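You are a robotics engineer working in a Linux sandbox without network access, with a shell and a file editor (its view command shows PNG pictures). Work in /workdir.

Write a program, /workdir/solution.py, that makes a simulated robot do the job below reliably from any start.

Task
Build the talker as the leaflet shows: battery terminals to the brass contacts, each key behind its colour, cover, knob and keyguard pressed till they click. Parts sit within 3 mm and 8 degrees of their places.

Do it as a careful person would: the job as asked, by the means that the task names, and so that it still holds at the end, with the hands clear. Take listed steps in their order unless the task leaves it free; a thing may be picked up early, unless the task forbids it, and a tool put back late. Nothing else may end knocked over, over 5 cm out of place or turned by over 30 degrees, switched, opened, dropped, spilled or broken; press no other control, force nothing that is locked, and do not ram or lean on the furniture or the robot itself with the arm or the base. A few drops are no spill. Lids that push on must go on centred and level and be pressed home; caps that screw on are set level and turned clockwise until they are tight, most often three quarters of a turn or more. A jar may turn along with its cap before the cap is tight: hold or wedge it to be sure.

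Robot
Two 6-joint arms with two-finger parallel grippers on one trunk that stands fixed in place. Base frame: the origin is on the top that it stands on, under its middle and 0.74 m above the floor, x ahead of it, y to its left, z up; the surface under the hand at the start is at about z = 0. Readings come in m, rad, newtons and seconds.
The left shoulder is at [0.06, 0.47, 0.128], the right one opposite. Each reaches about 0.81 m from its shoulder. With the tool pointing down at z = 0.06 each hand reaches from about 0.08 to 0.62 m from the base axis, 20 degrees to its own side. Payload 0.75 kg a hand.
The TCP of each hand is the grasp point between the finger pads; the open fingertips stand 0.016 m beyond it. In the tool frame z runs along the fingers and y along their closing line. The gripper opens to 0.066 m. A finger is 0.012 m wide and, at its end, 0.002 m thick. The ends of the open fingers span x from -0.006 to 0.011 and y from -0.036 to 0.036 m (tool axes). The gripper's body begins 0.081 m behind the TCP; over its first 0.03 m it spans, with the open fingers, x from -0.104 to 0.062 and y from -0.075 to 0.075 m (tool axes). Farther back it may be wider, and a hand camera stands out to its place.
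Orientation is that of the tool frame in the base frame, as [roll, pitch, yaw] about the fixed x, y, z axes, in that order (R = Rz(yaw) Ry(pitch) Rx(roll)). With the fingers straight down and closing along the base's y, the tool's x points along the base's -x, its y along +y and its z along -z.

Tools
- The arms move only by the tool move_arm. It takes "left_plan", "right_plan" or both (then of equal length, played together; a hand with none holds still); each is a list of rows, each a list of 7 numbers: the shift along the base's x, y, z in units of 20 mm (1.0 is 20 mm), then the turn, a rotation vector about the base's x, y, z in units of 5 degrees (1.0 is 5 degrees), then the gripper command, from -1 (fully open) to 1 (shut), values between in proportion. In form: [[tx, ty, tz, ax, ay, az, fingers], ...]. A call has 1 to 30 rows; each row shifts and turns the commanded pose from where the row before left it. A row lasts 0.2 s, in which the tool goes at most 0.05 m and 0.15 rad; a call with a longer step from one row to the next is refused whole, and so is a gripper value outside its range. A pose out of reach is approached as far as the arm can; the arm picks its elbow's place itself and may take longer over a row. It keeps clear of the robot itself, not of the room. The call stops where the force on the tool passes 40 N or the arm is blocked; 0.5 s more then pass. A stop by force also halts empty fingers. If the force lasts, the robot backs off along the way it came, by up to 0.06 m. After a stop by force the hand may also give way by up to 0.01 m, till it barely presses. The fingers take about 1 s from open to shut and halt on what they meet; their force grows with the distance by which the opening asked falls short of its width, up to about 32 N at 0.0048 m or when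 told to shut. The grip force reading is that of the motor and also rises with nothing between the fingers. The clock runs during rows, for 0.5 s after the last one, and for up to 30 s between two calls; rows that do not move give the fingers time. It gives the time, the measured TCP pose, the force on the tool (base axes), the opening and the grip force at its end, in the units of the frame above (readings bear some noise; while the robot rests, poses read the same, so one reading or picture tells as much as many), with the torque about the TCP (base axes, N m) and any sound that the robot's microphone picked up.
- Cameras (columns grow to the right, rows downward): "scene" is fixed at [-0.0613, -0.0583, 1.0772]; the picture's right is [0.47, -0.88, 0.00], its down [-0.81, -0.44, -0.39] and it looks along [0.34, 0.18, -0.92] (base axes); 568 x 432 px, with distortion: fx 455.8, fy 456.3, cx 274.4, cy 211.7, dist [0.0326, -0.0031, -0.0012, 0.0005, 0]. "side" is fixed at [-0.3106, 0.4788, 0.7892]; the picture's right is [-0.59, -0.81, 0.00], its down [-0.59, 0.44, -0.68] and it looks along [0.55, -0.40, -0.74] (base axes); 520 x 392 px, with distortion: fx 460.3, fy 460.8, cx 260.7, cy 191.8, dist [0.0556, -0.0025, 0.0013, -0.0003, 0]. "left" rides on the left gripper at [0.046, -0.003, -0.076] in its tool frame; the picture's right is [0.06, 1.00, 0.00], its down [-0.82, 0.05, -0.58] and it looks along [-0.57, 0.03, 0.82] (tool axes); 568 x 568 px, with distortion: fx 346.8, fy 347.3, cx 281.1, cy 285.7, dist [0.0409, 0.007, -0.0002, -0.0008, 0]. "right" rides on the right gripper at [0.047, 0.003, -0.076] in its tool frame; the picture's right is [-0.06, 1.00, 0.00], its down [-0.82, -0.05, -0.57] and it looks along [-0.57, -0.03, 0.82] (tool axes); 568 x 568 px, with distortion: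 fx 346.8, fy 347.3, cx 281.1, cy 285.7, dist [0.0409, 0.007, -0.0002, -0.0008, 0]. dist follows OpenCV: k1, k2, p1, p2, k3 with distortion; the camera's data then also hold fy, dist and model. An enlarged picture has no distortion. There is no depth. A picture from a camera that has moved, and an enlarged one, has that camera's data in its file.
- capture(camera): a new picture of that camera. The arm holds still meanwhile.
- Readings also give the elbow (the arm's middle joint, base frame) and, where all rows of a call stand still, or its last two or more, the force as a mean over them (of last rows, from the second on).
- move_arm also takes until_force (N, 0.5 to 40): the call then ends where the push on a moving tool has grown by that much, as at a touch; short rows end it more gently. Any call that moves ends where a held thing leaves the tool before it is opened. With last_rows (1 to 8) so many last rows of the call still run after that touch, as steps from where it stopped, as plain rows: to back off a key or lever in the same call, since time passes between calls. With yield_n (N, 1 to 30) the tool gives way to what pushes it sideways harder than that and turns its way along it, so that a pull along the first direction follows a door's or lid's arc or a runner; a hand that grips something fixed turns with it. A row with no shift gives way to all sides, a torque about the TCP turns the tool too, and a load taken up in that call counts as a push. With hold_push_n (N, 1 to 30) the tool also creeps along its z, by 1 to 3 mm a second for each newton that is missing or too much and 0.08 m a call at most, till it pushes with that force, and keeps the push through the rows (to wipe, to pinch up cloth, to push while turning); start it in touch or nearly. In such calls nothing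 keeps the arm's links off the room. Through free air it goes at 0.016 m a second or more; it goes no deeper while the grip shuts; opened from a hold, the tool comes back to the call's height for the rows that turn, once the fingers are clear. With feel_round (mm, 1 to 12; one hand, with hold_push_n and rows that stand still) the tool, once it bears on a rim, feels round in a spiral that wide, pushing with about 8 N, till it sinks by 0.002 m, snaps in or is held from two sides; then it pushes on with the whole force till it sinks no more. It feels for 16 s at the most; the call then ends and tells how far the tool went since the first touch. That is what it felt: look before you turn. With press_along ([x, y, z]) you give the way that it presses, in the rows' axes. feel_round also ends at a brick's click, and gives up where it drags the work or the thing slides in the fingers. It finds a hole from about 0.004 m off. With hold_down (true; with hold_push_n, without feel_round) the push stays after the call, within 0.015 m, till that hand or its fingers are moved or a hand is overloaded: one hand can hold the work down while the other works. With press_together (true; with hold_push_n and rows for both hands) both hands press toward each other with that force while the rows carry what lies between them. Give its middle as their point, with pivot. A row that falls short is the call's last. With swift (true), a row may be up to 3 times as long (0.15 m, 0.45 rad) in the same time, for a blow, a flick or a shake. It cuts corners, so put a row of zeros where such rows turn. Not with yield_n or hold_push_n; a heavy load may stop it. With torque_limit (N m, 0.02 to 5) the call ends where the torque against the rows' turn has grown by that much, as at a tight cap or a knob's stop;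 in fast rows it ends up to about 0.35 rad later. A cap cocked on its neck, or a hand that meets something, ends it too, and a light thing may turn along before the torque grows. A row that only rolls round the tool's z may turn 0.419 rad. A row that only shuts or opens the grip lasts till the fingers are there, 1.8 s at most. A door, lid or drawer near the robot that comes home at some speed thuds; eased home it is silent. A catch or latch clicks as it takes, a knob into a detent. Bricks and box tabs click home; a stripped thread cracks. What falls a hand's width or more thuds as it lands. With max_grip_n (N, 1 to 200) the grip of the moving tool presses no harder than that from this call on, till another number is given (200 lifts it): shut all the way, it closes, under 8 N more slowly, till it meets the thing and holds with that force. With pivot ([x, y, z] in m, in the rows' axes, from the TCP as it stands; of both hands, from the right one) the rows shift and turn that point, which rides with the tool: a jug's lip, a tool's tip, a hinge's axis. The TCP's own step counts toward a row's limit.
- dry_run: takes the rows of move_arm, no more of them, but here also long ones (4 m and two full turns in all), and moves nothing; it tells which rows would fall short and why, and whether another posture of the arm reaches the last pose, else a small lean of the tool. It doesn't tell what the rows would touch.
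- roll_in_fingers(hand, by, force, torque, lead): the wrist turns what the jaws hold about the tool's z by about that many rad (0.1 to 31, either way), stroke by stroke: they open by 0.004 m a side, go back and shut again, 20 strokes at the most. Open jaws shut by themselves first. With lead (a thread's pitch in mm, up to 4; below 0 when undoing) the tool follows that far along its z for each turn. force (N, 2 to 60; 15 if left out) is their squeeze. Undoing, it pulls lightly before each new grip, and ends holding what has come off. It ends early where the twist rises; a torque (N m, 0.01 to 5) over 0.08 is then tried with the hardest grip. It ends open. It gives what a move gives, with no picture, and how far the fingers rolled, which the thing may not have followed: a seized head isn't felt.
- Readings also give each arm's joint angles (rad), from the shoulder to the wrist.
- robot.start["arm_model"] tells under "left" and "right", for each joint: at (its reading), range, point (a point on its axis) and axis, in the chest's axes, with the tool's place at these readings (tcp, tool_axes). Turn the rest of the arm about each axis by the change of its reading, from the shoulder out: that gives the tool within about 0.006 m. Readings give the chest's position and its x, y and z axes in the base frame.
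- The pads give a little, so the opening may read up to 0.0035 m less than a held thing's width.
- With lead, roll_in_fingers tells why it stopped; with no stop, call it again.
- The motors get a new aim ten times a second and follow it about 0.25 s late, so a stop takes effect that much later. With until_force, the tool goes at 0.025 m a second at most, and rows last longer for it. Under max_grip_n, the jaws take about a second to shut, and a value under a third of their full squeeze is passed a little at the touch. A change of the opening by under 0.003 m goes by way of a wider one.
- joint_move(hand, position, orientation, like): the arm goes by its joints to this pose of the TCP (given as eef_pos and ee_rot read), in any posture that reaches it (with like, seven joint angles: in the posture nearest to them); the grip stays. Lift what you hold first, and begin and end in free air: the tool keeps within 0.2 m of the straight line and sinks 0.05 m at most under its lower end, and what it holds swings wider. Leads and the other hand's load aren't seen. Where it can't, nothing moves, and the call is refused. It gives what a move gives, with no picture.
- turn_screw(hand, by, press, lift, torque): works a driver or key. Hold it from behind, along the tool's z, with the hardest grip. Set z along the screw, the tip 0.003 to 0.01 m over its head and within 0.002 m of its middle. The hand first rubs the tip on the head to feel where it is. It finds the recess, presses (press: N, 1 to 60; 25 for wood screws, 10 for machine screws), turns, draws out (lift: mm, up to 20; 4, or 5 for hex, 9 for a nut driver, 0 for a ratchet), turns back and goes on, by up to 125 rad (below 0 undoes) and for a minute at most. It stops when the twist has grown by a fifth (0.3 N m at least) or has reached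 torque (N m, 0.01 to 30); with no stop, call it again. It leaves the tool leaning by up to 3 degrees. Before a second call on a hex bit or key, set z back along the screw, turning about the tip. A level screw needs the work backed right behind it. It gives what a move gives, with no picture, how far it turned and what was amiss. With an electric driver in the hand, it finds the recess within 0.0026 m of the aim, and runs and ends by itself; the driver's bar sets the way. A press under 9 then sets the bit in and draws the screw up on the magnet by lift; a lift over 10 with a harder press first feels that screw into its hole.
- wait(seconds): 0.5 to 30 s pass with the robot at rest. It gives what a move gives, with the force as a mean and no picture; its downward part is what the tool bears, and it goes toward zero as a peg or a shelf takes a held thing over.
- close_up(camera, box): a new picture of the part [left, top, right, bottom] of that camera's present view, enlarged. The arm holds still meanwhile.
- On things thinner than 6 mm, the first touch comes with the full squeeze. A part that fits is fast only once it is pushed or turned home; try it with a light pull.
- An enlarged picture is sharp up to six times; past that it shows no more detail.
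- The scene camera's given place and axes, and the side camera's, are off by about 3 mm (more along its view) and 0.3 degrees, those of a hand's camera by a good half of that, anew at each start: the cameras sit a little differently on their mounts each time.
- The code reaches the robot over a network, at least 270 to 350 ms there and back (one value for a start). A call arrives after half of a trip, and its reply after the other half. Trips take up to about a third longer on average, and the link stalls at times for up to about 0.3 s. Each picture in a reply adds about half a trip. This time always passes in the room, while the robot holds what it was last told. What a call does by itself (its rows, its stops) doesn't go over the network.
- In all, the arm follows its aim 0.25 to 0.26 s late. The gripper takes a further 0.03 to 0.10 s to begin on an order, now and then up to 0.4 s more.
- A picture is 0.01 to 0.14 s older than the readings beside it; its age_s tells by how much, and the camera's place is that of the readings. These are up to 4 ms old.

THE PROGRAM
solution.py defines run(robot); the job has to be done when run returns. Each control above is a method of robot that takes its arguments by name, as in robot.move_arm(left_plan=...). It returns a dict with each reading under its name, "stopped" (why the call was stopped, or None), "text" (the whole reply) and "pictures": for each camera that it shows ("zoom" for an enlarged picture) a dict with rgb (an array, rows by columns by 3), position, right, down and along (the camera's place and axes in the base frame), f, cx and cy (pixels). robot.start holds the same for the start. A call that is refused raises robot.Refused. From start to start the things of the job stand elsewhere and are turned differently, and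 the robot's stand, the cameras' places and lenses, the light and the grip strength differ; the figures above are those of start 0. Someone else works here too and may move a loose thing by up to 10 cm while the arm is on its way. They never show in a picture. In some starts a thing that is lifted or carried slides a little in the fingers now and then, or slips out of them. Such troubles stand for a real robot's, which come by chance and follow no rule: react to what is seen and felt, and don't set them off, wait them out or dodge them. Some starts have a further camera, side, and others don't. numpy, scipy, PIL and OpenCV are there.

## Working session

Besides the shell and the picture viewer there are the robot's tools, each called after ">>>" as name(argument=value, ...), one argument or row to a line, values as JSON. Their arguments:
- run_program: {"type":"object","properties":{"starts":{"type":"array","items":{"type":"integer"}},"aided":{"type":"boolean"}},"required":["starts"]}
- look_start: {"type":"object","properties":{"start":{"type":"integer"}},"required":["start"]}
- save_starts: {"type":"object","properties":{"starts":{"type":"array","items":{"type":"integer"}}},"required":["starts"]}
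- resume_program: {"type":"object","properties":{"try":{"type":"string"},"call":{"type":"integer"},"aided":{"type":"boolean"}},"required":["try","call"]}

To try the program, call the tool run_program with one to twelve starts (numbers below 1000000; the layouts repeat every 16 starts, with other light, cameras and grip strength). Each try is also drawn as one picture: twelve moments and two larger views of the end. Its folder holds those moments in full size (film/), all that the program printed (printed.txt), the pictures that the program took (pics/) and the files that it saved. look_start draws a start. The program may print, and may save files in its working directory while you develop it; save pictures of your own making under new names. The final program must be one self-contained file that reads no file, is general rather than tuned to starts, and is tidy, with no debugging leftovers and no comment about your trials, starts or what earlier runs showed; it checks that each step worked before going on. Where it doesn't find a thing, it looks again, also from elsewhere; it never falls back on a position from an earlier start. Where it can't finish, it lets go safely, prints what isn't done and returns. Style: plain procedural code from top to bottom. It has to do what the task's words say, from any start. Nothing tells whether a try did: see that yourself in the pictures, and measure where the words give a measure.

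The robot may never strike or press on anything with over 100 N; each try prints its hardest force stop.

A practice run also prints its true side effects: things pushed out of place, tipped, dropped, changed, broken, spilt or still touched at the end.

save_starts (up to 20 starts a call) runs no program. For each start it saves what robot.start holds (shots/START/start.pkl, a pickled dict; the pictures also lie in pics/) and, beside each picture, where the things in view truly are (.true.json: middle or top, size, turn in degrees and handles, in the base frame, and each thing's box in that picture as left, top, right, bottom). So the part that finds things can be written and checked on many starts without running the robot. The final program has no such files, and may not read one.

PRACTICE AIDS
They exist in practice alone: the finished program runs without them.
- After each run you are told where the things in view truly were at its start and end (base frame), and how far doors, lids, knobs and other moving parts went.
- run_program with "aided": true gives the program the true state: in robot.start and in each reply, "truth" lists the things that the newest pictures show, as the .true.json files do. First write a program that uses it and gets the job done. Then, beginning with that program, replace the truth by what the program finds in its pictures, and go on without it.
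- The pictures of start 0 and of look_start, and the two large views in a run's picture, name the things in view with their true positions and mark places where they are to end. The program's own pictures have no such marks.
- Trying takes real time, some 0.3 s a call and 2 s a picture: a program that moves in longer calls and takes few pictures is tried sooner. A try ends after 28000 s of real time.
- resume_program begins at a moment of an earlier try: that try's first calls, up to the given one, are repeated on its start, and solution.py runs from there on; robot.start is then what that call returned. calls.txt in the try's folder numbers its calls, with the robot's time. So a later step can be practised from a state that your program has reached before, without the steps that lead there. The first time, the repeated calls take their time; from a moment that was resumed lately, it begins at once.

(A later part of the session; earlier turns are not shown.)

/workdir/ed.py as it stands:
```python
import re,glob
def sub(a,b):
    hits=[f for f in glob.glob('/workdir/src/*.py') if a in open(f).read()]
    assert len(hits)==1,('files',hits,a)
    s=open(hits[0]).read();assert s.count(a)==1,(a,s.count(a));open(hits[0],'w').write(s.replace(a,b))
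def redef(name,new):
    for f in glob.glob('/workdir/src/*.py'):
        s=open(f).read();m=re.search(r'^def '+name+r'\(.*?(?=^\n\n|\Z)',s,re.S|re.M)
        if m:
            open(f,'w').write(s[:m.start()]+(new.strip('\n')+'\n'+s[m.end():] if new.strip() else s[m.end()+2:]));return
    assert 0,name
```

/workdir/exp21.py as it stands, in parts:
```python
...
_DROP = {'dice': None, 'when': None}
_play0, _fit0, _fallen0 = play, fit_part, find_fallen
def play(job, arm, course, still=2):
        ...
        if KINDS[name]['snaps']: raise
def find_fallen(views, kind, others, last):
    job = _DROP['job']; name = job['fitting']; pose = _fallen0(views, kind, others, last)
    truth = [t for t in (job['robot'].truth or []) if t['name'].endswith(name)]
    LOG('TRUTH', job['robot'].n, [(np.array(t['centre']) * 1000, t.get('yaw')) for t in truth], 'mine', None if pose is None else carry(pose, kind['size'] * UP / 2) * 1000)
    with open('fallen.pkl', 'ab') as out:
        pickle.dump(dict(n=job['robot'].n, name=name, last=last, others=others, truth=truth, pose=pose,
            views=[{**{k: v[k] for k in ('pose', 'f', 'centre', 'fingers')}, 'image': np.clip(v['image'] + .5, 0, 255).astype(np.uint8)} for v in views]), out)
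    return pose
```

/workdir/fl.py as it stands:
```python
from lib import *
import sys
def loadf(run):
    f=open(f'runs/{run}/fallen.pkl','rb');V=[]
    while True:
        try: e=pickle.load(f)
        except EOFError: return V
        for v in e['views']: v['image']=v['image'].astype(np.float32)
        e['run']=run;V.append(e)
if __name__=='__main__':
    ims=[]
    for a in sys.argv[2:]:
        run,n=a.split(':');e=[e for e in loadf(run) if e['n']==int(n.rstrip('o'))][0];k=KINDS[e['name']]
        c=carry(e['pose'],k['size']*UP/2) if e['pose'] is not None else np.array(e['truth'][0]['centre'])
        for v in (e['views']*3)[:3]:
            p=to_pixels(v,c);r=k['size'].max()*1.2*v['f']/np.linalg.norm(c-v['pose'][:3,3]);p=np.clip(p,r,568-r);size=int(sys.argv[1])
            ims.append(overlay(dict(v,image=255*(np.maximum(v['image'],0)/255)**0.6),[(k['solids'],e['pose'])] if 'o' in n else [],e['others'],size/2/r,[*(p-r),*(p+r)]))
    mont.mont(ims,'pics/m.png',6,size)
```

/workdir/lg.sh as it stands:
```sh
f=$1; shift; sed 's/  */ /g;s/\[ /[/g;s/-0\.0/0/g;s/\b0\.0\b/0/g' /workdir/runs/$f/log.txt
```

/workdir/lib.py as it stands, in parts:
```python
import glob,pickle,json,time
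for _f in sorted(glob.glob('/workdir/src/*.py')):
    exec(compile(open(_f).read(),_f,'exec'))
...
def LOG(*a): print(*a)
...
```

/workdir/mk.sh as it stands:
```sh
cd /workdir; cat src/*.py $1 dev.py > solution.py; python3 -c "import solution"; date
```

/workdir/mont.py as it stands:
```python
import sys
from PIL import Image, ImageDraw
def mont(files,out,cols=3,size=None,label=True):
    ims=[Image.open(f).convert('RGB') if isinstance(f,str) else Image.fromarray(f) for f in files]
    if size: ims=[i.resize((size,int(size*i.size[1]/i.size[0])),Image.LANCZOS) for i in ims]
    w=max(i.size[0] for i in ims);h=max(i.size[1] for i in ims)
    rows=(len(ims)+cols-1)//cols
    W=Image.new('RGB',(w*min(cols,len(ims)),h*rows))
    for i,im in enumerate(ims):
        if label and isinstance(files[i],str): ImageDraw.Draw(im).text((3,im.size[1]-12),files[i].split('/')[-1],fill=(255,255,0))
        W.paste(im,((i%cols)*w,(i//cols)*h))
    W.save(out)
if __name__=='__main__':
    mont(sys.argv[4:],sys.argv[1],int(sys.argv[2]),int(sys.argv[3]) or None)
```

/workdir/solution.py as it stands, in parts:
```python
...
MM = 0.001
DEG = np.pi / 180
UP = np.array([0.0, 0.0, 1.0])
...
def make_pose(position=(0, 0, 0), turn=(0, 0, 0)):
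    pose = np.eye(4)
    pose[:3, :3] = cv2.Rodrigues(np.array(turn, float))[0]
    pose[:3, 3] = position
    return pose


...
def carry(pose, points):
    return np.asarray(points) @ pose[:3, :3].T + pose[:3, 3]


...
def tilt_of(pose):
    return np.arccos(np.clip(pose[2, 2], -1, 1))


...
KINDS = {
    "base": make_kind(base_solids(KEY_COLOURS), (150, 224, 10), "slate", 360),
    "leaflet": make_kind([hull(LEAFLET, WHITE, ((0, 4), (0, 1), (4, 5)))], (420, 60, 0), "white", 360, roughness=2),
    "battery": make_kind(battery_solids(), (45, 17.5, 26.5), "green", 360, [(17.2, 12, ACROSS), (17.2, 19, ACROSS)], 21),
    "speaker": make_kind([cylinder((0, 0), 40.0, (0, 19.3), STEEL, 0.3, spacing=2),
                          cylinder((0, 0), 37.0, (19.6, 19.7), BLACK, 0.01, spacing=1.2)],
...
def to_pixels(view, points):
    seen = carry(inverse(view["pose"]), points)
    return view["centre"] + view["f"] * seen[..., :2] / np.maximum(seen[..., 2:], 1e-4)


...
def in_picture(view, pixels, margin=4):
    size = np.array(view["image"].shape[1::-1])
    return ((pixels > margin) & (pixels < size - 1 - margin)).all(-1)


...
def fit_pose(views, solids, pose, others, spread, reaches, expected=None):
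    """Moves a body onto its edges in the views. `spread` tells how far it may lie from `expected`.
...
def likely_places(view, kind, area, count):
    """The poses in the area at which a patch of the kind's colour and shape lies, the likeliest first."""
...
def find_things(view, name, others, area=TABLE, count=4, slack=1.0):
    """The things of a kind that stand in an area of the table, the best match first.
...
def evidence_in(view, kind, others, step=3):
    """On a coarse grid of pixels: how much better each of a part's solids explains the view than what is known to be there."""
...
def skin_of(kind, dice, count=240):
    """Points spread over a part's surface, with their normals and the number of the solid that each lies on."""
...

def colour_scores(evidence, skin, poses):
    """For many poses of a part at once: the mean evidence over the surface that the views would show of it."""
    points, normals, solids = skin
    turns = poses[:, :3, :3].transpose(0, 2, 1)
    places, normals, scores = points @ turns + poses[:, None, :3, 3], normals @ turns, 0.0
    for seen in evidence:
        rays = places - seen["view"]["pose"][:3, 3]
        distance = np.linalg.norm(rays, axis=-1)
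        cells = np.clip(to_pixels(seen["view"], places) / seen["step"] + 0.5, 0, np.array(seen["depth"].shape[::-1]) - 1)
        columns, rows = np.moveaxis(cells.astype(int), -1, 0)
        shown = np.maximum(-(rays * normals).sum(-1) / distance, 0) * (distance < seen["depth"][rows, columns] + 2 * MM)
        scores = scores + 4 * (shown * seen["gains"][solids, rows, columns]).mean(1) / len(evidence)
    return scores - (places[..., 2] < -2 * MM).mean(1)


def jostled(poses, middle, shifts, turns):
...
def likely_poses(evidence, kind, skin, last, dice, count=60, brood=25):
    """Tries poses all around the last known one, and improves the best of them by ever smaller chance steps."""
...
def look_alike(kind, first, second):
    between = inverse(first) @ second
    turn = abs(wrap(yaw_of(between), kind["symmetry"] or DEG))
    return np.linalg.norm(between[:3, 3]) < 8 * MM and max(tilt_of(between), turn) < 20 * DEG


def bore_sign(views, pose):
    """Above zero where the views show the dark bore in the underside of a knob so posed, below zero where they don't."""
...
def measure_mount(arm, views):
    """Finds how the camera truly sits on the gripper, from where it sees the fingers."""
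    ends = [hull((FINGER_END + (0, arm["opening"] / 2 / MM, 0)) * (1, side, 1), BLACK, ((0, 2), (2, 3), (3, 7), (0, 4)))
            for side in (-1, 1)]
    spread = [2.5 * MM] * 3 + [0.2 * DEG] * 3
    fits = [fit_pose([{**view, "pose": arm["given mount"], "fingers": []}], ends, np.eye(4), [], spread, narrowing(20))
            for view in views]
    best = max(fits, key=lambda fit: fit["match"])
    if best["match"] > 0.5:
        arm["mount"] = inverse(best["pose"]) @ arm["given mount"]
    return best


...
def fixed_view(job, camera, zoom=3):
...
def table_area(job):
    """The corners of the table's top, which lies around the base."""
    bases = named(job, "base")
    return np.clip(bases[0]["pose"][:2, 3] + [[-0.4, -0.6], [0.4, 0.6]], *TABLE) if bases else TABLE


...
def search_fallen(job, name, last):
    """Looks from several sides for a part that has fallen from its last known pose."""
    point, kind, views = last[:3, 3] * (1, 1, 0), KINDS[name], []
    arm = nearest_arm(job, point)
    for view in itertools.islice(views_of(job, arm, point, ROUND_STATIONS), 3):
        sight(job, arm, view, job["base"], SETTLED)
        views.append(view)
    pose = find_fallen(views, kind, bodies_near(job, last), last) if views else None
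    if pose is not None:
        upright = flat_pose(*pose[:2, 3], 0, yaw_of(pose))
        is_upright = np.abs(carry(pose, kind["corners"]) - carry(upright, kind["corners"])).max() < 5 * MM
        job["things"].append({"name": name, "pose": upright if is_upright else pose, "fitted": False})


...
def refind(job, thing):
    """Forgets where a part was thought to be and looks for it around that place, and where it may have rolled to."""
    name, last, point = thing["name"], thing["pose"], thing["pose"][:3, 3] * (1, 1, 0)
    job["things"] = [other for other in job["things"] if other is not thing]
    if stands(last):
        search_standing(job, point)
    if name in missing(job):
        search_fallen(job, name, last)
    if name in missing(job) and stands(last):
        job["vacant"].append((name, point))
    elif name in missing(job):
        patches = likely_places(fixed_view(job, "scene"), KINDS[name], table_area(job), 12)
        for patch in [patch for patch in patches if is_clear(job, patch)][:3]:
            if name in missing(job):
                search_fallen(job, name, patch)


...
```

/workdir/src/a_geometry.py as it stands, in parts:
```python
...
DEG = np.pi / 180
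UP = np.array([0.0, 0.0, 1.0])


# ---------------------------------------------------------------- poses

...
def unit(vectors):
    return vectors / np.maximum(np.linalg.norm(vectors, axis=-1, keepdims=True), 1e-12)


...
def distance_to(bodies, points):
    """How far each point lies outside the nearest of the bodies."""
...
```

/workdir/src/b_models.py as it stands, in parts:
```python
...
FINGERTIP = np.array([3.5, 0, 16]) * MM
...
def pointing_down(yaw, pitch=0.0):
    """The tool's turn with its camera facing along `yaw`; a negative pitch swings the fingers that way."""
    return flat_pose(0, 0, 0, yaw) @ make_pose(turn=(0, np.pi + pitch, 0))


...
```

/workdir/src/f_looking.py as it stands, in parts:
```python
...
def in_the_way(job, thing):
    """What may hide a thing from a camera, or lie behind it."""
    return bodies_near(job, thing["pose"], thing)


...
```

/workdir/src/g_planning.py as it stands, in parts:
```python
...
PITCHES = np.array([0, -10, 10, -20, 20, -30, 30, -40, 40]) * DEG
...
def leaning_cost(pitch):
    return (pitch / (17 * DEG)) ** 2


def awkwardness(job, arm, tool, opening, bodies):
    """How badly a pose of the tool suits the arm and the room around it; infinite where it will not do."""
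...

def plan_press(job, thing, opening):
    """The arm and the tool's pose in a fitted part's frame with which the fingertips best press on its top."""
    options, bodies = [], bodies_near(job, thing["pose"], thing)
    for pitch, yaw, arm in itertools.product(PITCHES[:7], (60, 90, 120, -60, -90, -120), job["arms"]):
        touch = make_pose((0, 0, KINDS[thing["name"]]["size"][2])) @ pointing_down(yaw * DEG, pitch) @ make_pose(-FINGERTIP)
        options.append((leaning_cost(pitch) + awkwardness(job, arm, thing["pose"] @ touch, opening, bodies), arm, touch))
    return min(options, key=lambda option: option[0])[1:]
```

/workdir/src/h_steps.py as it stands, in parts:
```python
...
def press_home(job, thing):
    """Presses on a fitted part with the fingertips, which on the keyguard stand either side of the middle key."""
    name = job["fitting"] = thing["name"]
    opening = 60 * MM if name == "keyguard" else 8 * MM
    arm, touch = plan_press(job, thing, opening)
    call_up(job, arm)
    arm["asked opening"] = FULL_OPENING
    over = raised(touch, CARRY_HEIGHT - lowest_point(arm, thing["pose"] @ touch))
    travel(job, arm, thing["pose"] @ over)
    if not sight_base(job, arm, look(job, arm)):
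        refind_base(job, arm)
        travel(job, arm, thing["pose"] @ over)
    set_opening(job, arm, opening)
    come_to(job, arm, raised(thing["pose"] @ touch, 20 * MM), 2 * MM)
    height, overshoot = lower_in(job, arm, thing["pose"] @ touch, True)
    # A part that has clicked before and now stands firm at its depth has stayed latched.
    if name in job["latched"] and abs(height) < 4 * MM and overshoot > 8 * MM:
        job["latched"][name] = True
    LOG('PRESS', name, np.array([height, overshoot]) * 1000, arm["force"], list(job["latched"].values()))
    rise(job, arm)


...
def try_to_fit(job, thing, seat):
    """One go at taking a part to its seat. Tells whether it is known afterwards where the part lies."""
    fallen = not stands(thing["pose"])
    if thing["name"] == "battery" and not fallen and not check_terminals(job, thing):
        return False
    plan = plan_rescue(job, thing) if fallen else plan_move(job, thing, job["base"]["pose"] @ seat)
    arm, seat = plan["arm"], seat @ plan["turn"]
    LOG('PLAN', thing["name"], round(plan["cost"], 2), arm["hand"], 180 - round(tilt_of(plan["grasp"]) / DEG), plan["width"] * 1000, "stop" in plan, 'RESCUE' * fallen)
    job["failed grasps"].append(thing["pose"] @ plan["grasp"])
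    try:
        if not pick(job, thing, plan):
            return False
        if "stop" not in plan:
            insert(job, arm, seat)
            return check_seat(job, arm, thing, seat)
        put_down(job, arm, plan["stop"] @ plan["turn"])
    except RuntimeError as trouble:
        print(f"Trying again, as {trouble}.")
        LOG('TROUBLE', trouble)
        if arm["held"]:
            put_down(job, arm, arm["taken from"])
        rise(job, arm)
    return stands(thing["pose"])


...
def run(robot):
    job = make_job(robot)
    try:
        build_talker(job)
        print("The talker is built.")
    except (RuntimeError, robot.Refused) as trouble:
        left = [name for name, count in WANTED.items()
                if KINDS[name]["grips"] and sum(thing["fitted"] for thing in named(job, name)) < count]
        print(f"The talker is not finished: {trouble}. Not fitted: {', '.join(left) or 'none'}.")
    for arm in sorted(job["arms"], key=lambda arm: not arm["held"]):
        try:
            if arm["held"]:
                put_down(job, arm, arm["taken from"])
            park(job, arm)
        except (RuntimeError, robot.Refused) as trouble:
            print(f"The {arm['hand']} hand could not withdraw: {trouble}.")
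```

View /workdir/pics/m.png

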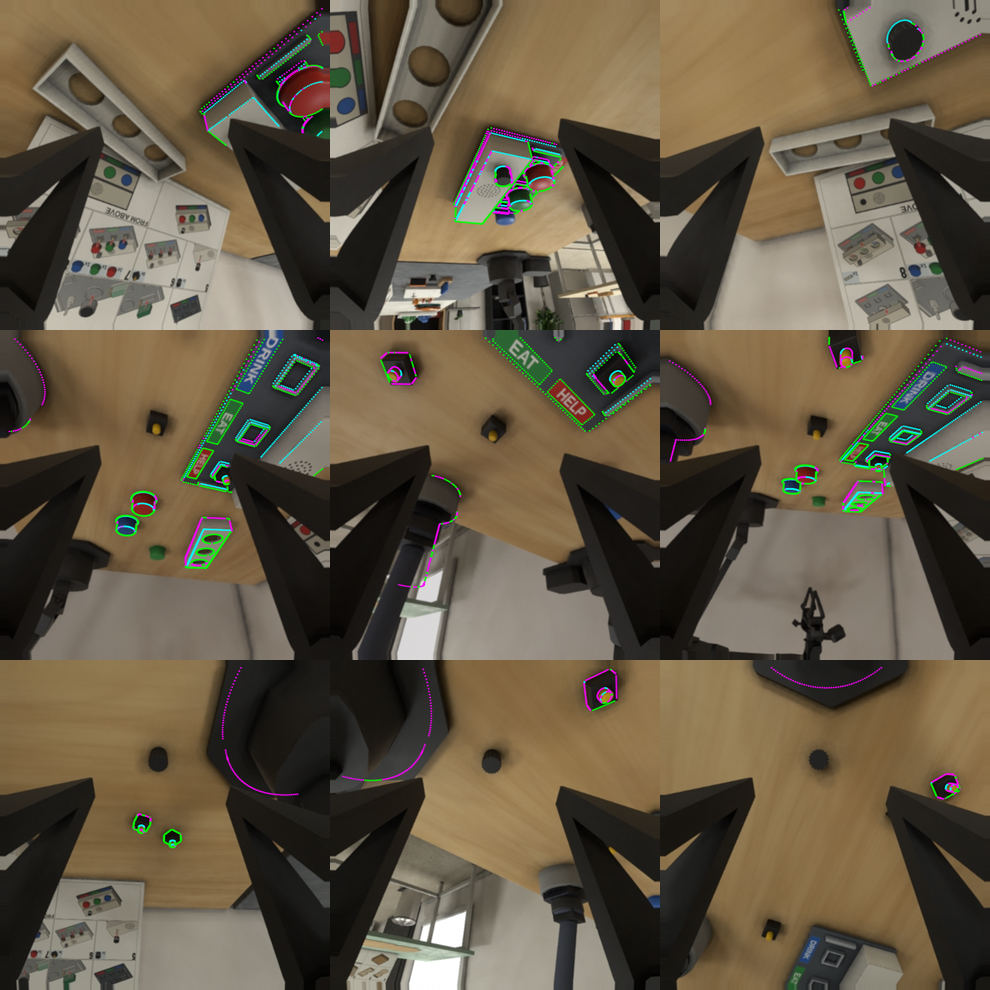

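```bash
cd /workdir && cat > e1.py <<'EOF'
from ed import *
redef('colour_scores','''
def colour_scores(evidence, skin, poses):
    """For many poses of a part at once: the mean evidence over the surface that the views would show of it."""
    points, normals, solids = skin
    turns = poses[:, :3, :3].transpose(0, 2, 1)
    places, normals, scores = points @ turns + poses[:, None, :3, 3], normals @ turns, 0.0
    for seen in evidence:
        rays, pixels = places - seen["view"]["pose"][:3, 3], to_pixels(seen["view"], places)
        distance, inside = np.linalg.norm(rays, axis=-1), in_picture(seen["view"], pixels)
        columns, rows = np.moveaxis(pixels / seen["step"] + 0.5, -1, 0).astype(int) * inside
        shown = inside & (distance < seen["depth"][rows, columns] + 2 * MM)
        facing = np.maximum(-(rays * normals).sum(-1) / distance, 0)
        scores = scores + 4 * (shown * facing * seen["gains"][solids, rows, columns]).mean(1) / len(evidence)
    return scores - (places[..., 2] < -2 * MM).mean(1)
''')
redef('find_fallen','''
def find_fallen(views, name, others, last):
    """The pose of a part that lies any way up near its last known one, from several views of the place; or None."""
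    kind, dice = KINDS[name], np.random.default_rng(0)
    evidence, skin = [evidence_in(view, kind, others) for view in views], skin_of(kind, dice)
    area = last[:2, 3] + np.array([[-0.08], [0.08]])
    guesses, fits = [fit["pose"] for fit in find_things(views[0], name, others, area, 2)], []
    for pose in likely_poses(evidence, kind, skin, last, dice):
        if len(guesses) < 14 and not any(look_alike(kind, pose, other) for other in guesses):
            guesses.append(pose)
    for pose in guesses:
        fit = fit_pose(views, kind["solids"], pose, others, [5 * MM] * 3 + [15 * DEG] * 3, (12, 8, 8, 5, 5, 3, 2))
        colour = colour_scores(evidence, skin, fit["pose"][None])[0]
        if fit["match"] > 0.5 and colour > 0.1:
            fits.append((fit["match"] + colour + 0.03 * fit["pose"][2, 2], fit["pose"]))
    LOG('FALLEN', [f'{s:.2f} {tilt_of(p) / DEG:.0f}' for s, p in sorted(fits, key=lambda fit: -fit[0])[:2]])
    if not fits:
        return None
    pose = max(fits, key=lambda fit: fit[0])[1]
    other_way_up = pose @ make_pose(kind["size"] * UP, (np.pi, 0, 0))
    if name == "knob":
        return max(pose, other_way_up, key=lambda option: bore_sign(views, option))
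    return other_way_up if name == "battery" and pose[2, 2] < 0 else pose
''')
sub('find_fallen(views, kind, bodies_near','find_fallen(views, name, bodies_near')
sub('''        patches = likely_places(fixed_view(job, "scene"), KINDS[name], table_area(job), 12)
''','''        area = np.clip([point[:2] - 0.32, point[:2] + 0.32], *table_area(job))
        patches = likely_places(fixed_view(job, "scene"), KINDS[name], area, 12)
''')
sub('''@ arm["given mount"]
    return best
''','''@ arm["given mount"]
''')
EOF
python3 e1.py; sed -i "s/def find_fallen(views, kind, others, last):/def find_fallen(views, name, others, last):/;s/name = job\['fitting'\]; pose = _fallen0(views, kind,/kind = KINDS[name]; pose = _fallen0(views, name,/" exp21.py
cat > t23.py <<'EOF'
from fl import *
import lib
lib.LOG=lambda *a:None
for run in sys.argv[1:]:
  for e in loadf(run):
        p=find_fallen(e['views'],e['name'],e['others'],e['last']);k=KINDS[e['name']]
        d=lambda p: None if p is None else (round(tilt_of(p)/DEG),round(1000*min(np.linalg.norm(carry(p,k['size']*UP/2)-t['centre']) for t in e['truth'])))
        a,b=d(e['pose']),d(p)
        if (a is None)!=(b is None) or (a and max(abs(a[0]-b[0]),abs(a[1]-b[1]))>4): print(run,e['n'],e['name'],a,'->',b)
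EOF
(python3 t23.py 025_start{0,1,2,3} 026_start{4,7} > o1.txt & python3 t23.py 026_start{9,11,14} > o2.txt; wait; cat o1.txt o2.txt)
cat > final.py <<'EOF'
import glob,re
s=''.join(open(f).read().rstrip('\n')+'\n\n\n' for f in sorted(glob.glob('/workdir/src/*.py')))
s=''.join(l for l in s.splitlines(True) if not re.match(r'\s*(LOG\(|job\["fit"\] =)',l))
s=re.sub(r'\n{4,}','\n\n\n',s).rstrip('\n')+'\n'
open('/workdir/solution.py','w').write(s)
for i,l in enumerate(s.splitlines(),1):
    if len(l)>120: print(i,len(l),l.strip()[:200])
print(len(s.splitlines()),'lines')
EOF
python3 final.py; python3 -m pyflakes solution.py
```

```text
025_start0 55 battery None -> (0, 5)
025_start1 53 battery None -> (1, 9)
025_start1 252 knob (8, 9) -> (175, 8)
025_start2 52 battery None -> (1, 4)
025_start2 317 switch (29, 10) -> (0, 6)
025_start3 66 battery None -> (1, 6)
026_start4 139 knob (38, 9) -> (29, 10)
026_start7 254 switch None -> (1, 7)
026_start7 401 green key (84, 8) -> (93, 6)
026_start9 183 knob (178, 6) -> (168, 6)
026_start9 405 green key (177, 6) -> (16, 9)
026_start11 292 switch None -> (1, 6)
026_start14 187 knob None -> (3, 14)
026_start14 204 knob None -> (4, 14)
200 121 nearest = np.minimum(nearest, np.linalg.norm(np.maximum(outside, 0), axis=1) + np.minimum(outside.max(1), 0))
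266 121 "battery": make_kind(battery_solids(), (45, 17.5, 26.5), "green", 360, [(17.2, 12, ACROSS), (17.2, 19, ACROSS)], 21),
275 122 (22, 22, 19), "black", 0, [(22.5, 6, ANY_WAY), (22.5, 12, ANY_WAY)], 11, snaps=True, roughness=2.5),
566 125 "blue": (b > 1.5 * r) & (b > 1.2 * g) & (b > 55), "yellow": (b < 0.42 * g) & (r < 1.6 * g) & (g > 100) & (r > g),
716 127 """On a coarse grid of pixels: how much better each of a part's solids explains the view than what is known to be there."""
734 124 normals = unit(np.stack([distance_to(body, points + step) - distance_to(body, points) for step in np.eye(3) * 1e-6], 1))
785 121 """Above zero where the views show the dark bore in the underside of a knob so posed, below zero where they don't."""
1028 121 """What the arms must keep clear of besides the things: the robot itself, and walls right of and behind the table."""
1554 124 touch = make_pose((0, 0, KINDS[thing["name"]]["size"][2])) @ pointing_down(yaw * DEG, pitch) @ make_pose(-FINGERTIP)
1555 121 options.append((leaning_cost(pitch) + awkwardness(job, arm, thing["pose"] @ touch, opening, bodies), arm, touch))
1836 lines
python3.13: No module named pyflakes
```

```bash
cd /workdir && cat > e1.py <<'EOF'
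from ed import *
sub('''            nearest = np.minimum(nearest, np.linalg.norm(np.maximum(outside, 0), axis=1) + np.minimum(outside.max(1), 0))
''','''            distance = np.linalg.norm(np.maximum(outside, 0), axis=1) + np.minimum(outside.max(1), 0)
            nearest = np.minimum(nearest, distance)
''')
sub('"green", 360, [(17.2','"green", 360,\n                         [(17.2')
sub('ANY_WAY)], 11, snaps=True','ANY_WAY)], 11,\n                      snaps=True')
sub('(b > 55), "yellow"','(b > 55),\n            "yellow"')
sub('On a coarse grid of pixels: how much better each of a part\'s solids explains the view than what is known to be there.','On a coarse grid of pixels: how much better each of a part\'s solids explains the view than the others do.')
sub('''    normals = unit(np.stack([distance_to(body, points + step) - distance_to(body, points) for step in np.eye(3) * 1e-6], 1))
    return points, normals, np.argmin([distance_to([([solid], np.eye(4))], points) for solid in kind["solids"]], 0)
''','''    slopes = [distance_to(body, points + step) - distance_to(body, points) for step in np.eye(3) * 1e-6]
    distances = [distance_to([([solid], np.eye(4))], points) for solid in kind["solids"]]
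    return points, unit(np.stack(slopes, 1)), np.argmin(distances, 0)
''')
sub("in the underside of a knob so posed, below zero where they don't.","in the underside of a knob so posed, else zero or below.")
sub("What the arms must keep clear of besides the things: the robot itself, and walls right of and behind the table.","What else the arms must keep clear of: the robot itself, and walls right of and behind the table.")
redef('plan_press','''
def plan_press(job, thing, opening):
    """The arm and the tool's pose in a fitted part's frame with which the fingertips best press on its top."""
    top, bodies, options = make_pose(KINDS[thing["name"]]["size"] * UP), in_the_way(job, thing), []
    for pitch, yaw, arm in itertools.product(PITCHES[:7], (60, 90, 120, -60, -90, -120), job["arms"]):
        touch = top @ pointing_down(yaw * DEG, pitch) @ make_pose(-FINGERTIP)
        cost = leaning_cost(pitch) + awkwardness(job, arm, thing["pose"] @ touch, opening, bodies)
        options.append((cost, arm, touch))
    return min(options, key=lambda option: option[0])[1:]
''')
sub('''UP = np.array([0.0, 0.0, 1.0])
''','''UP = np.array([0.0, 0.0, 1.0])
# A step that fails raises RuntimeError; a picture that shows next to nothing may end in one of the others.
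TROUBLES = (RuntimeError, ValueError, ArithmeticError, cv2.error)
''')
sub('''    except RuntimeError as trouble:
        print(f"Trying''','''    except TROUBLES as trouble:
        print(f"Trying''')
s=open('src/h_steps.py').read().replace('except (RuntimeError, robot.Refused)','except (*TROUBLES, robot.Refused)');open('src/h_steps.py','w').write(s)
EOF
python3 e1.py; python3 final.py; bash mk.sh; cp -r src src_027
```

```text
1844 lines
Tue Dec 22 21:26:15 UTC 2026
```

>>> run_program(
  starts=[3003,3014,3025,3036,3047,3058,3069],
)

```text
start 3003: the program ran to its end; ended at 829 s after 350 calls; force stops 0; side effects: none; picture: runs/027_start3003/film.png
truly, at the start (base frame, m): block battery middle [0.065, 0.081, 0.013], turned -55.0 degrees; small speaker middle [0.219, 0.192, 0.01], turned -120.0 degrees; key switch middle [0.113, 0.203, 0.013], turned 142.0 degrees; blue key middle [0.13, -0.25, 0.013], turned -95.0 degrees; key switch middle [0.333, -0.066, 0.013], turned 85.0 degrees; green key middle [0.122, -0.319, 0.013], turned -11.0 degrees; key switch middle [0.227, 0.287, 0.013], turned -87.0 degrees; red key middle [0.076, -0.177, 0.013], turned -122.0 degrees; speaker cover middle [0.319, 0.296, 0.017], turned -99.0 degrees; volume knob middle [0.164, 0.305, 0.01], turned 145.0 degrees; keyguard middle [0.301, -0.253, 0.014], turned 108.0 degrees; leaflet middle [0.499, 0.022, 0.133], turned -87.0 degrees; talker base middle [0.217, 0.02, 0.028], turned -90.0 degrees
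truly, at the end (base frame, m): block battery middle [0.258, 0.079, 0.023], turned -90.0 degrees; small speaker middle [0.258, 0.003, 0.02], turned -133.0 degrees; key switch middle [0.192, 0.021, 0.023], turned -180.0 degrees; blue key middle [0.192, 0.089, 0.041], turned 69.0 degrees; key switch middle [0.193, -0.047, 0.023], turned 90.0 degrees; green key middle [0.192, 0.02, 0.041], turned -83.0 degrees; key switch middle [0.192, 0.089, 0.023], turned -90.0 degrees; red key middle [0.192, -0.047, 0.041], turned -167.0 degrees; speaker cover middle [0.259, 0.021, 0.027], turned -90.0 degrees; volume knob middle [0.259, -0.053, 0.054], turned -20.0 degrees; keyguard middle [0.193, 0.021, 0.024], turned 90.0 degrees
The talker is built.

start 3014: the program ran to its end; ended at 810 s after 354 calls; force stops 0; side effects: none; picture: runs/027_start3014/film.png
truly, at the start (base frame, m): block battery middle [0.215, 0.15, 0.013], turned -87.0 degrees; small speaker middle [0.217, 0.451, 0.01], turned -35.0 degrees; key switch middle [0.459, 0.195, 0.013], turned 180.0 degrees; blue key middle [0.172, -0.229, 0.013], turned -65.0 degrees; key switch middle [0.459, 0.109, 0.013], turned -170.0 degrees; green key middle [0.207, -0.397, 0.013], turned 80.0 degrees; key switch middle [0.278, 0.202, 0.013], turned 69.0 degrees; red key middle [0.153, -0.089, 0.013], turned -125.0 degrees; speaker cover middle [0.378, 0.27, 0.017], turned -86.0 degrees; volume knob middle [0.338, 0.443, 0.01], turned -55.0 degrees; keyguard middle [0.392, -0.265, 0.014], turned -83.0 degrees; talker base middle [0.317, 0.02, 0.028], turned -90.0 degrees; leaflet middle [0.606, 0.043, 0.133], turned -91.0 degrees
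truly, at the end (base frame, m): block battery middle [0.358, 0.08, 0.023], turned -90.0 degrees; small speaker middle [0.359, 0.003, 0.02], turned 55.0 degrees; key switch middle [0.292, 0.021, 0.023], turned -180.0 degrees; blue key middle [0.292, 0.089, 0.041], turned -140.0 degrees; key switch middle [0.292, -0.047, 0.023], turned -180.0 degrees; green key middle [0.292, 0.021, 0.041], turned -99.0 degrees; key switch middle [0.292, 0.089, 0.023], turned 0.0 degrees; red key middle [0.293, -0.047, 0.041], turned -156.0 degrees; speaker cover middle [0.358, 0.021, 0.027], turned -90.0 degrees; volume knob middle [0.358, -0.053, 0.054], turned 50.0 degrees; keyguard middle [0.292, 0.021, 0.024], turned -90.0 degrees
The talker is built.

start 3025: the program ran to its end; ended at 783 s after 330 calls; force stops 0; side effects: none; picture: runs/027_start3025/film.png
truly, at the start (base frame, m): block battery middle [0.1, 0.12, 0.013], turned -128.0 degrees; small speaker middle [0.107, -0.109, 0.01], turned -98.0 degrees; key switch middle [0.161, 0.213, 0.013], turned -137.0 degrees; blue key middle [0.121, -0.242, 0.013], turned 148.0 degrees; key switch middle [0.419, -0.035, 0.013], turned 55.0 degrees; green key middle [0.192, -0.409, 0.013], turned -68.0 degrees; key switch middle [0.239, 0.22, 0.013], turned -17.0 degrees; red key middle [0.202, -0.212, 0.013], turned -108.0 degrees; speaker cover middle [0.437, 0.247, 0.017], turned -62.0 degrees; volume knob middle [0.293, 0.315, 0.01], turned -167.0 degrees; keyguard middle [0.369, -0.274, 0.014], turned -91.0 degrees; talker base middle [0.267, -0.03, 0.028], turned -90.0 degrees; leaflet middle [0.556, -0.096, 0.133], turned -88.0 degrees
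truly, at the end (base frame, m): block battery middle [0.31, 0.028, 0.023], turned -90.0 degrees; small speaker middle [0.31, -0.048, 0.02], turned -113.0 degrees; key switch middle [0.243, -0.03, 0.023], turned 180.0 degrees; blue key middle [0.244, 0.038, 0.041], turned -92.0 degrees; key switch middle [0.243, -0.098, 0.023], turned 90.0 degrees; green key middle [0.243, -0.031, 0.041], turned -53.0 degrees; key switch middle [0.244, 0.038, 0.023], turned -90.0 degrees; red key middle [0.243, -0.098, 0.041], turned -124.0 degrees; speaker cover middle [0.31, -0.03, 0.027], turned -90.0 degrees; volume knob middle [0.31, -0.104, 0.054], turned -48.0 degrees; keyguard middle [0.244, -0.03, 0.024], turned -90.0 degrees
The talker is built.

start 3036: the program ran to its end; ended at 1029 s after 415 calls; force stops 0; side effects: none; picture: runs/027_start3036/film.png
truly, at the start (base frame, m): block battery middle [0.287, 0.251, 0.013], turned -10.0 degrees; small speaker middle [0.138, 0.257, 0.01], turned -44.0 degrees; key switch middle [0.194, -0.022, 0.013], turned -166.0 degrees; blue key middle [0.152, -0.191, 0.013], turned -106.0 degrees; key switch middle [0.165, 0.124, 0.013], turned -100.0 degrees; green key middle [0.212, -0.459, 0.013], turned -109.0 degrees; key switch middle [0.274, 0.452, 0.013], turned 125.0 degrees; red key middle [0.247, -0.164, 0.013], turned -177.0 degrees; speaker cover middle [0.42, 0.311, 0.017], turned -93.0 degrees; volume knob middle [0.237, 0.295, 0.01], turned 4.0 degrees; keyguard middle [0.338, -0.242, 0.014], turned -92.0 degrees
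truly, at the end (base frame, m): block battery middle [0.358, 0.077, 0.023], turned -89.0 degrees; small speaker middle [0.36, 0.001, 0.02], turned -133.0 degrees; key switch middle [0.294, -0.05, 0.023], turned -179.0 degrees; blue key middle [0.292, 0.087, 0.041], turned -123.0 degrees; key switch middle [0.293, 0.018, 0.023], turned -89.0 degrees; green key middle [0.293, 0.018, 0.041], turned 101.0 degrees; key switch middle [0.293, 0.085, 0.023], turned 1.0 degrees; red key middle [0.294, -0.05, 0.041], turned 166.0 degrees; speaker cover middle [0.359, 0.018, 0.027], turned -89.0 degrees; volume knob middle [0.36, -0.056, 0.054], turned -175.0 degrees; keyguard middle [0.292, 0.019, 0.035], turned -90.0 degrees
The talker is not finished: no hand can take up the fallen keyguard. Not fitted: keyguard.

start 3047: the program ran to its end; ended at 871 s after 371 calls; force stops 0; side effects: none; picture: runs/027_start3047/film.png
truly, at the start (base frame, m): block battery middle [0.118, 0.119, 0.013], turned -104.0 degrees; small speaker middle [0.517, 0.33, 0.01], turned -179.0 degrees; key switch middle [0.263, -0.135, 0.013], turned -40.0 degrees; blue key middle [0.179, -0.251, 0.013], turned -118.0 degrees; key switch middle [0.171, 0.104, 0.013], turned 128.0 degrees; green key middle [0.28, -0.365, 0.013], turned -95.0 degrees; key switch middle [0.433, 0.052, 0.013], turned -164.0 degrees; red key middle [0.196, -0.166, 0.013], turned 90.0 degrees; speaker cover middle [0.413, 0.321, 0.017], turned -88.0 degrees; volume knob middle [0.19, 0.302, 0.01], turned -82.0 degrees; keyguard middle [0.378, -0.287, 0.014], turned -77.0 degrees; talker base middle [0.317, 0.02, 0.028], turned -90.0 degrees; leaflet middle [0.579, 0.014, 0.133],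 turned -86.0 degrees
truly, at the end (base frame, m): block battery middle [0.358, 0.078, 0.023], turned -90.0 degrees; small speaker middle [0.359, 0.002, 0.02], turned 132.0 degrees; key switch middle [0.293, -0.048, 0.023], turned 0.0 degrees; blue key middle [0.293, 0.088, 0.041], turned 33.0 degrees; key switch middle [0.293, 0.088, 0.023], turned 90.0 degrees; green key middle [0.292, 0.02, 0.041], turned -5.0 degrees; key switch middle [0.292, 0.02, 0.023], turned -180.0 degrees; red key middle [0.292, -0.048, 0.041], turned 75.0 degrees; speaker cover middle [0.359, 0.021, 0.027], turned -90.0 degrees; volume knob middle [0.359, -0.053, 0.054], turned 83.0 degrees; keyguard middle [0.293, 0.02, 0.024], turned -90.0 degrees
Trying again, as the battery has slipped out of the fingers.
The talker is built.

start 3058: the program ran to its end; ended at 780 s after 343 calls; force stops 0; side effects: none; picture: runs/027_start3058/film.png
truly, at the start (base frame, m): block battery middle [0.202, 0.136, 0.013], turned -46.0 degrees; small speaker middle [0.024, 0.093, 0.01], turned 14.0 degrees; key switch middle [0.208, 0.271, 0.013], turned 122.0 degrees; blue key middle [0.116, -0.214, 0.013], turned -65.0 degrees; key switch middle [0.205, 0.202, 0.013], turned -94.0 degrees; green key middle [0.221, -0.428, 0.013], turned -61.0 degrees; key switch middle [0.387, 0.04, 0.013], turned -1.0 degrees; red key middle [0.133, -0.101, 0.013], turned -99.0 degrees; speaker cover middle [0.342, 0.264, 0.017], turned -93.0 degrees; volume knob middle [0.238, 0.316, 0.01], turned -92.0 degrees; keyguard middle [0.337, -0.341, 0.014], turned -75.0 degrees; talker base middle [0.267, -0.03, 0.028], turned -90.0 degrees; leaflet middle [0.551, -0.012, 0.133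], turned -92.0 degrees
truly, at the end (base frame, m): block battery middle [0.309, 0.028, 0.023], turned -90.0 degrees; small speaker middle [0.308, -0.047, 0.02], turned -16.0 degrees; key switch middle [0.243, 0.039, 0.023], turned 90.0 degrees; blue key middle [0.243, 0.039, 0.041], turned -108.0 degrees; key switch middle [0.243, -0.029, 0.023], turned -90.0 degrees; green key middle [0.243, -0.029, 0.041], turned -32.0 degrees; key switch middle [0.242, -0.098, 0.023], turned 0.0 degrees; red key middle [0.242, -0.098, 0.041], turned -129.0 degrees; speaker cover middle [0.309, -0.029, 0.027], turned -90.0 degrees; volume knob middle [0.309, -0.103, 0.054], turned 88.0 degrees; keyguard middle [0.243, -0.029, 0.024], turned -90.0 degrees
The talker is built.

start 3069: the program ran to its end; ended at 856 s after 359 calls; force stops 0; side effects: none; picture: runs/027_start3069/film.png
truly, at the start (base frame, m): block battery middle [0.294, 0.121, 0.013], turned -139.0 degrees; small speaker middle [0.221, 0.432, 0.01], turned -75.0 degrees; key switch middle [0.422, 0.102, 0.013], turned -113.0 degrees; blue key middle [0.138, -0.317, 0.013], turned -178.0 degrees; key switch middle [0.406, 0.051, 0.013], turned -168.0 degrees; green key middle [0.222, -0.309, 0.013], turned -95.0 degrees; key switch middle [0.039, 0.292, 0.013], turned 167.0 degrees; red key middle [0.136, -0.155, 0.013], turned -83.0 degrees; speaker cover middle [0.408, 0.288, 0.017], turned 31.0 degrees; volume knob middle [0.072, 0.23, 0.01], turned 162.0 degrees; keyguard middle [0.31, -0.303, 0.014], turned -93.0 degrees; talker base middle [0.267, -0.03, 0.028], turned -90.0 degrees; leaflet middle [0.554, -0.042, 0.133], turned -90.0 degrees
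truly, at the end (base frame, m): block battery middle [0.308, 0.029, 0.023], turned -89.0 degrees; small speaker middle [0.308, -0.048, 0.02], turned 16.0 degrees; key switch middle [0.242, -0.03, 0.023], turned 0.0 degrees; blue key middle [0.242, 0.04, 0.041], turned -45.0 degrees; key switch middle [0.242, -0.098, 0.023], turned -180.0 degrees; green key middle [0.242, -0.03, 0.041], turned -95.0 degrees; key switch middle [0.242, 0.038, 0.023], turned -180.0 degrees; red key middle [0.242, -0.098, 0.041], turned -113.0 degrees; speaker cover middle [0.308, -0.029, 0.027], turned -90.0 degrees; volume knob middle [0.309, -0.103, 0.054], turned 12.0 degrees; keyguard middle [0.242, -0.03, 0.035], turned -90.0 degrees; jar peg middle [0.215, 0.855, 0.033], turned -90.0 degrees
The talker is not finished: no hand can take up the fallen keyguard. Not fitted: keyguard.
```

```bash
cd /workdir; python3 sm.py 027
```

```text
== 027_start3003
PLAN speaker 1.02 left 0 40.0 | sight 66 speaker False m 0.00 n 0  | REFIND 66 speaker [228.5 192.9 0.0] | FOUND 69 [([185.7, 263.6])]
  plain:  bat spe cov kno swi(3.4,3.1) swi swi blu gre red key | END 944 305 MB 67
== 027_start3014
labels ['blue', 'green', 'red'] ['battery'] | BAND 713 0.94 0.0
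PLAN keyguard 0.58 right 10 58.0 | sight 313 keyguard False m 0.14 n 32  | REFIND 313 keyguard [393.7 -270.0 0.0] | FOUND 316 [([414.1, -217.1])]
  plain: bat spe cov kno swi swi swi blu gre red key | END 934 311 MB 73
== 027_start3025
  plain:  bat spe cov kno swi(4.4,-0.2) swi swi blu gre red key | END 884 307 MB 63
== 027_start3036
PLAN keyguard 0.54 right 10 58.0 | SET 1.8 6.2 0 | OK[0.7 2.0 6.2 -4.2 -0.5 -0.1] | sight 332 base False m 0.11 n 6  | sight 332 base False m 0.14 n 8  | REFIND BASE 332 [321.4 18.9] | REFIND BASE 334 [321.8 18.6] | OK[1.9 0.1 6.4 -4.0 -0.6 0.1] | OK[0.7 -2.0 7.0 -4.3 -0.9 0] | OK[1.5 -0.4 6.2 -4.0 -0.8 0.1] | sight 345 base False m 0.38 n 21  | sight 345 base False m 0.13 n 7  | REFIND BASE 345 [321.8 18.6] | REFIND BASE 347 [322.5 18.4]
PLAN keyguard 6.14 left 0 58.10 True RESCUE | REFIND 362 keyguard [150.0 0.0 1.0] | FALLEN ['1.44 0', '1.40 0'] | FOUND 368 [([149.2, 2.0])]
PLAN keyguard 0.4 right 10 58.0 | SET 2.1 7.6 0 | OK[0.2 3.9 7.1 2.1 0.3 -0.5] | sight 399 base False m 0.17 n 25  | sight 399 base False m 0.12 n 8  | REFIND BASE 399 [322.5 18.4] | REFIND BASE 401 [322.4 17.2] | OK[1.6 2.1 7.0 2.2 0.2 -0.5] | OK[0.4 -0.3 6.8 2.2 0.1 -0.5] | OK[1.6 2.0 6.8 2.1 -0.1 -0.5] | sight 412 base False m 0.07 n 4  | REFIND BASE 412 [322.4 17.2] | REFIND BASE 414 [321.4 17.0] | END 1222 311 MB 112
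  plain:  bat spe cov kno(9.7,8.6,-1.7) swi swi swi blu gre red | END 1222 311 MB 112
== 027_start3047
PLAN battery 0.68 left 0 17.2 | !! 43 move_arm stopped in row 8 (left hand): the held thing left the tool; the commanded pose is now the measured one [] | TROUBLE the battery has slipped out of the fingers | REFIND 45 battery [123.1 123.0 63.3] | FALLEN ['1.11 1', '1.11 1'] | FOUND 52 [([122.1, 125.2])] | BAND 710 0.93 0.0
PLAN speaker 1.59 left 10 40.0 | sight 90 speaker False m 0.00 n 0  | REFIND 90 speaker [522.0 332.6 0.0] | FOUND 93 [([563.5, 413.9])]
  plain:  bat spe cov kno swi swi swi blu gre red key | END 1004 311 MB 76
== 027_start3058
  plain:  bat spe cov kno swi(3.3,3.7) swi swi blu gre red key | END 920 307 MB 67
== 027_start3069
labels ['blue', 'green', 'red'] ['red key', 'battery'] | BAND 681 0.94 0.02
PLAN battery 0.84 left 0 17.2 | sight 60 battery False m 0.00 n 0  | REFIND 60 battery [294.9 114.9 0.0] | FOUND 63 [([370.2, 145.7])] | BAND 669 0.94 0.01
PLAN keyguard 0.09 right 0 58.0 | SET 3.0 5.5 0 | OK[1.1 2.7 7.5 2.9 0.2 -0.4] | REFIND BASE 345 [267.1 -37.0] | REFIND BASE 347 [266.9 -39.2] | OK[2.6 1.2 7.1 2.8 0.2 -0.4] | OK[1.3 3.1 7.2 2.8 0.2 -0.4] | sight 353 base False m 0.63 n 19  | REFIND BASE 353 [266.9 -39.2] | REFIND BASE 355 [267.4 -41.4] | OK[2.5 1.3 7.0 2.7 0.3 -0.5] | END 999 307 MB 93
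  plain: bat spe cov kno swi swi swi blu gre red | END 999 307 MB 93
```

```bash
cd /workdir && bash lg.sh 027_start3069 | sed -n '/^PLAN keyguard/,$p' | sed -n '8,32p' | cut -c1-140; python3 vw.py 027_start3069 3 340 $(bash lg.sh 027_start3069 | sed -n '/^SET keyguard/,$p' | awk '/sight.*keyguard True/{print $2}' | head -3)
```

```text
 creep 327 dz 88.0 z 121.7 miss [0.5 0.5 0.2 -0.1 -0.3 -0.2] F [-0.4 0.4 -8.6]
 held 328 keyguard True m 0.86 n -1 [0 0 0 0 0 0] open 57.5
 travel 329 right [288.3 -34.7 121.9] miss [-3.1 1.4 11.6 0.9 0 0.4] q [1.1 0.5 1.2 0 1.4 -0.5] t 887
 held 330 keyguard True m 0.94 n 234 [0.4 0 6.0 -0.2 -0.1 -0.1] open 57.1
 sight 330 base True m 1.00 n 88 tool [-0.2 0 0.1 0 0 -0.1] thing [0 0 0 0] rest [0 0 -0.1 0 0 0]
 creep 331 dz 6.1 z 115.1 miss [-0.6 0.6 1.3 0.6 0.1 -0.1] F [6.7 15.6 0.5]
 creep 332 dz -36.7 z 81.6 miss [1.5 1.4 -3.2 -0.2 0 0] F [1.4 2.6 4.0]
 creep 333 dz -7.7 z 75.5 miss [-0.4 -1.8 -1.6 -0.8 0.3 0] F [-1.5 -1.8 1.3]
 held 334 keyguard True m 0.97 n -1 [0 0 0 0 0 0] open 57.1
 sight 334 base True m 1.00 n 72 tool [-0.1 0.1 0 0 0 0] thing [0 0 0 0] rest [0 0 0 0 0 0]
 creep 335 dz -1.1 z 74.2 miss [-0.2 0.4 0.2 -0.2 -0.3 0] F [-3.5 -6.6 0]
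 creep 336 dz -9.0 z 65.4 miss [-0.4 1.0 -0.2 -0.1 -0.2 -0.1] F [1.2 3.4 4.2]
 creep 337 dz -9.0 z 60.2 miss [-0.7 0.4 -3.8 -0.1 0.2 0.3] F [1.7 2.6 12.9]
 creep 338 dz -4.0 z 59.9 miss [-0.7 0.1 -3.7 -0.2 0.3 0.3] F [1.4 1.8 17.3]
SET keyguard 3.0 5.5 0
 creep 340 dz 51.0 z 91.6 miss [1.0 1.0 12.4 1.3 -0.6 0.1] F [0.2 -1.9 -6.3]
 creep 341 dz 12.4 z 104.8 miss [-0.8 -0.7 -0.8 0 0.1 0] F [1.2 2.5 -3.7]
 travel 342 right [228.1 -79.8 116.1] miss [-0.3 -1.6 -7.5 0.2 1.0 0.2] q [1.2 0.1 1.9 0 0.8 0] t 926
 sight 343 base True m 0.99 n 149 tool [0 0 0.1 0 0 0] thing [0 0 0 0] rest [0 0 -0.1 0 0 0]
 sight 343 keyguard True m 0.97 n 239 tool [0.2 0.2 -0.6 0 0.1 0] thing [1.1 2.7 7.5 -0.4] rest [-0.9 -2.1 3.4 0.5 0 0]
SEATED keyguard [1.1 2.7 7.5 2.9 0.2 -0.4]
 travel 344 right [267.1 -63.9 119.7] miss [0.5 0.9 2.7 0.1 -2.9 0.1] q [1.0 0.3 1.5 0.3 1.2 -1.4] t 933
 sight 345 base False m 0.00 n 0 tool [0 0 0 0 0 0] thing [0 0 0 0] rest [2.3 -0.5 -1.4 -0.2 -0.4 -0.1]
 sight 345 base False m 0.00 n 0 tool [0 0 0 0 0 0] thing [0 0 0 0] rest [3.7 -0.1 0 0 0 -0.3]
REFIND BASE 345 [267.1 -37.0]
```

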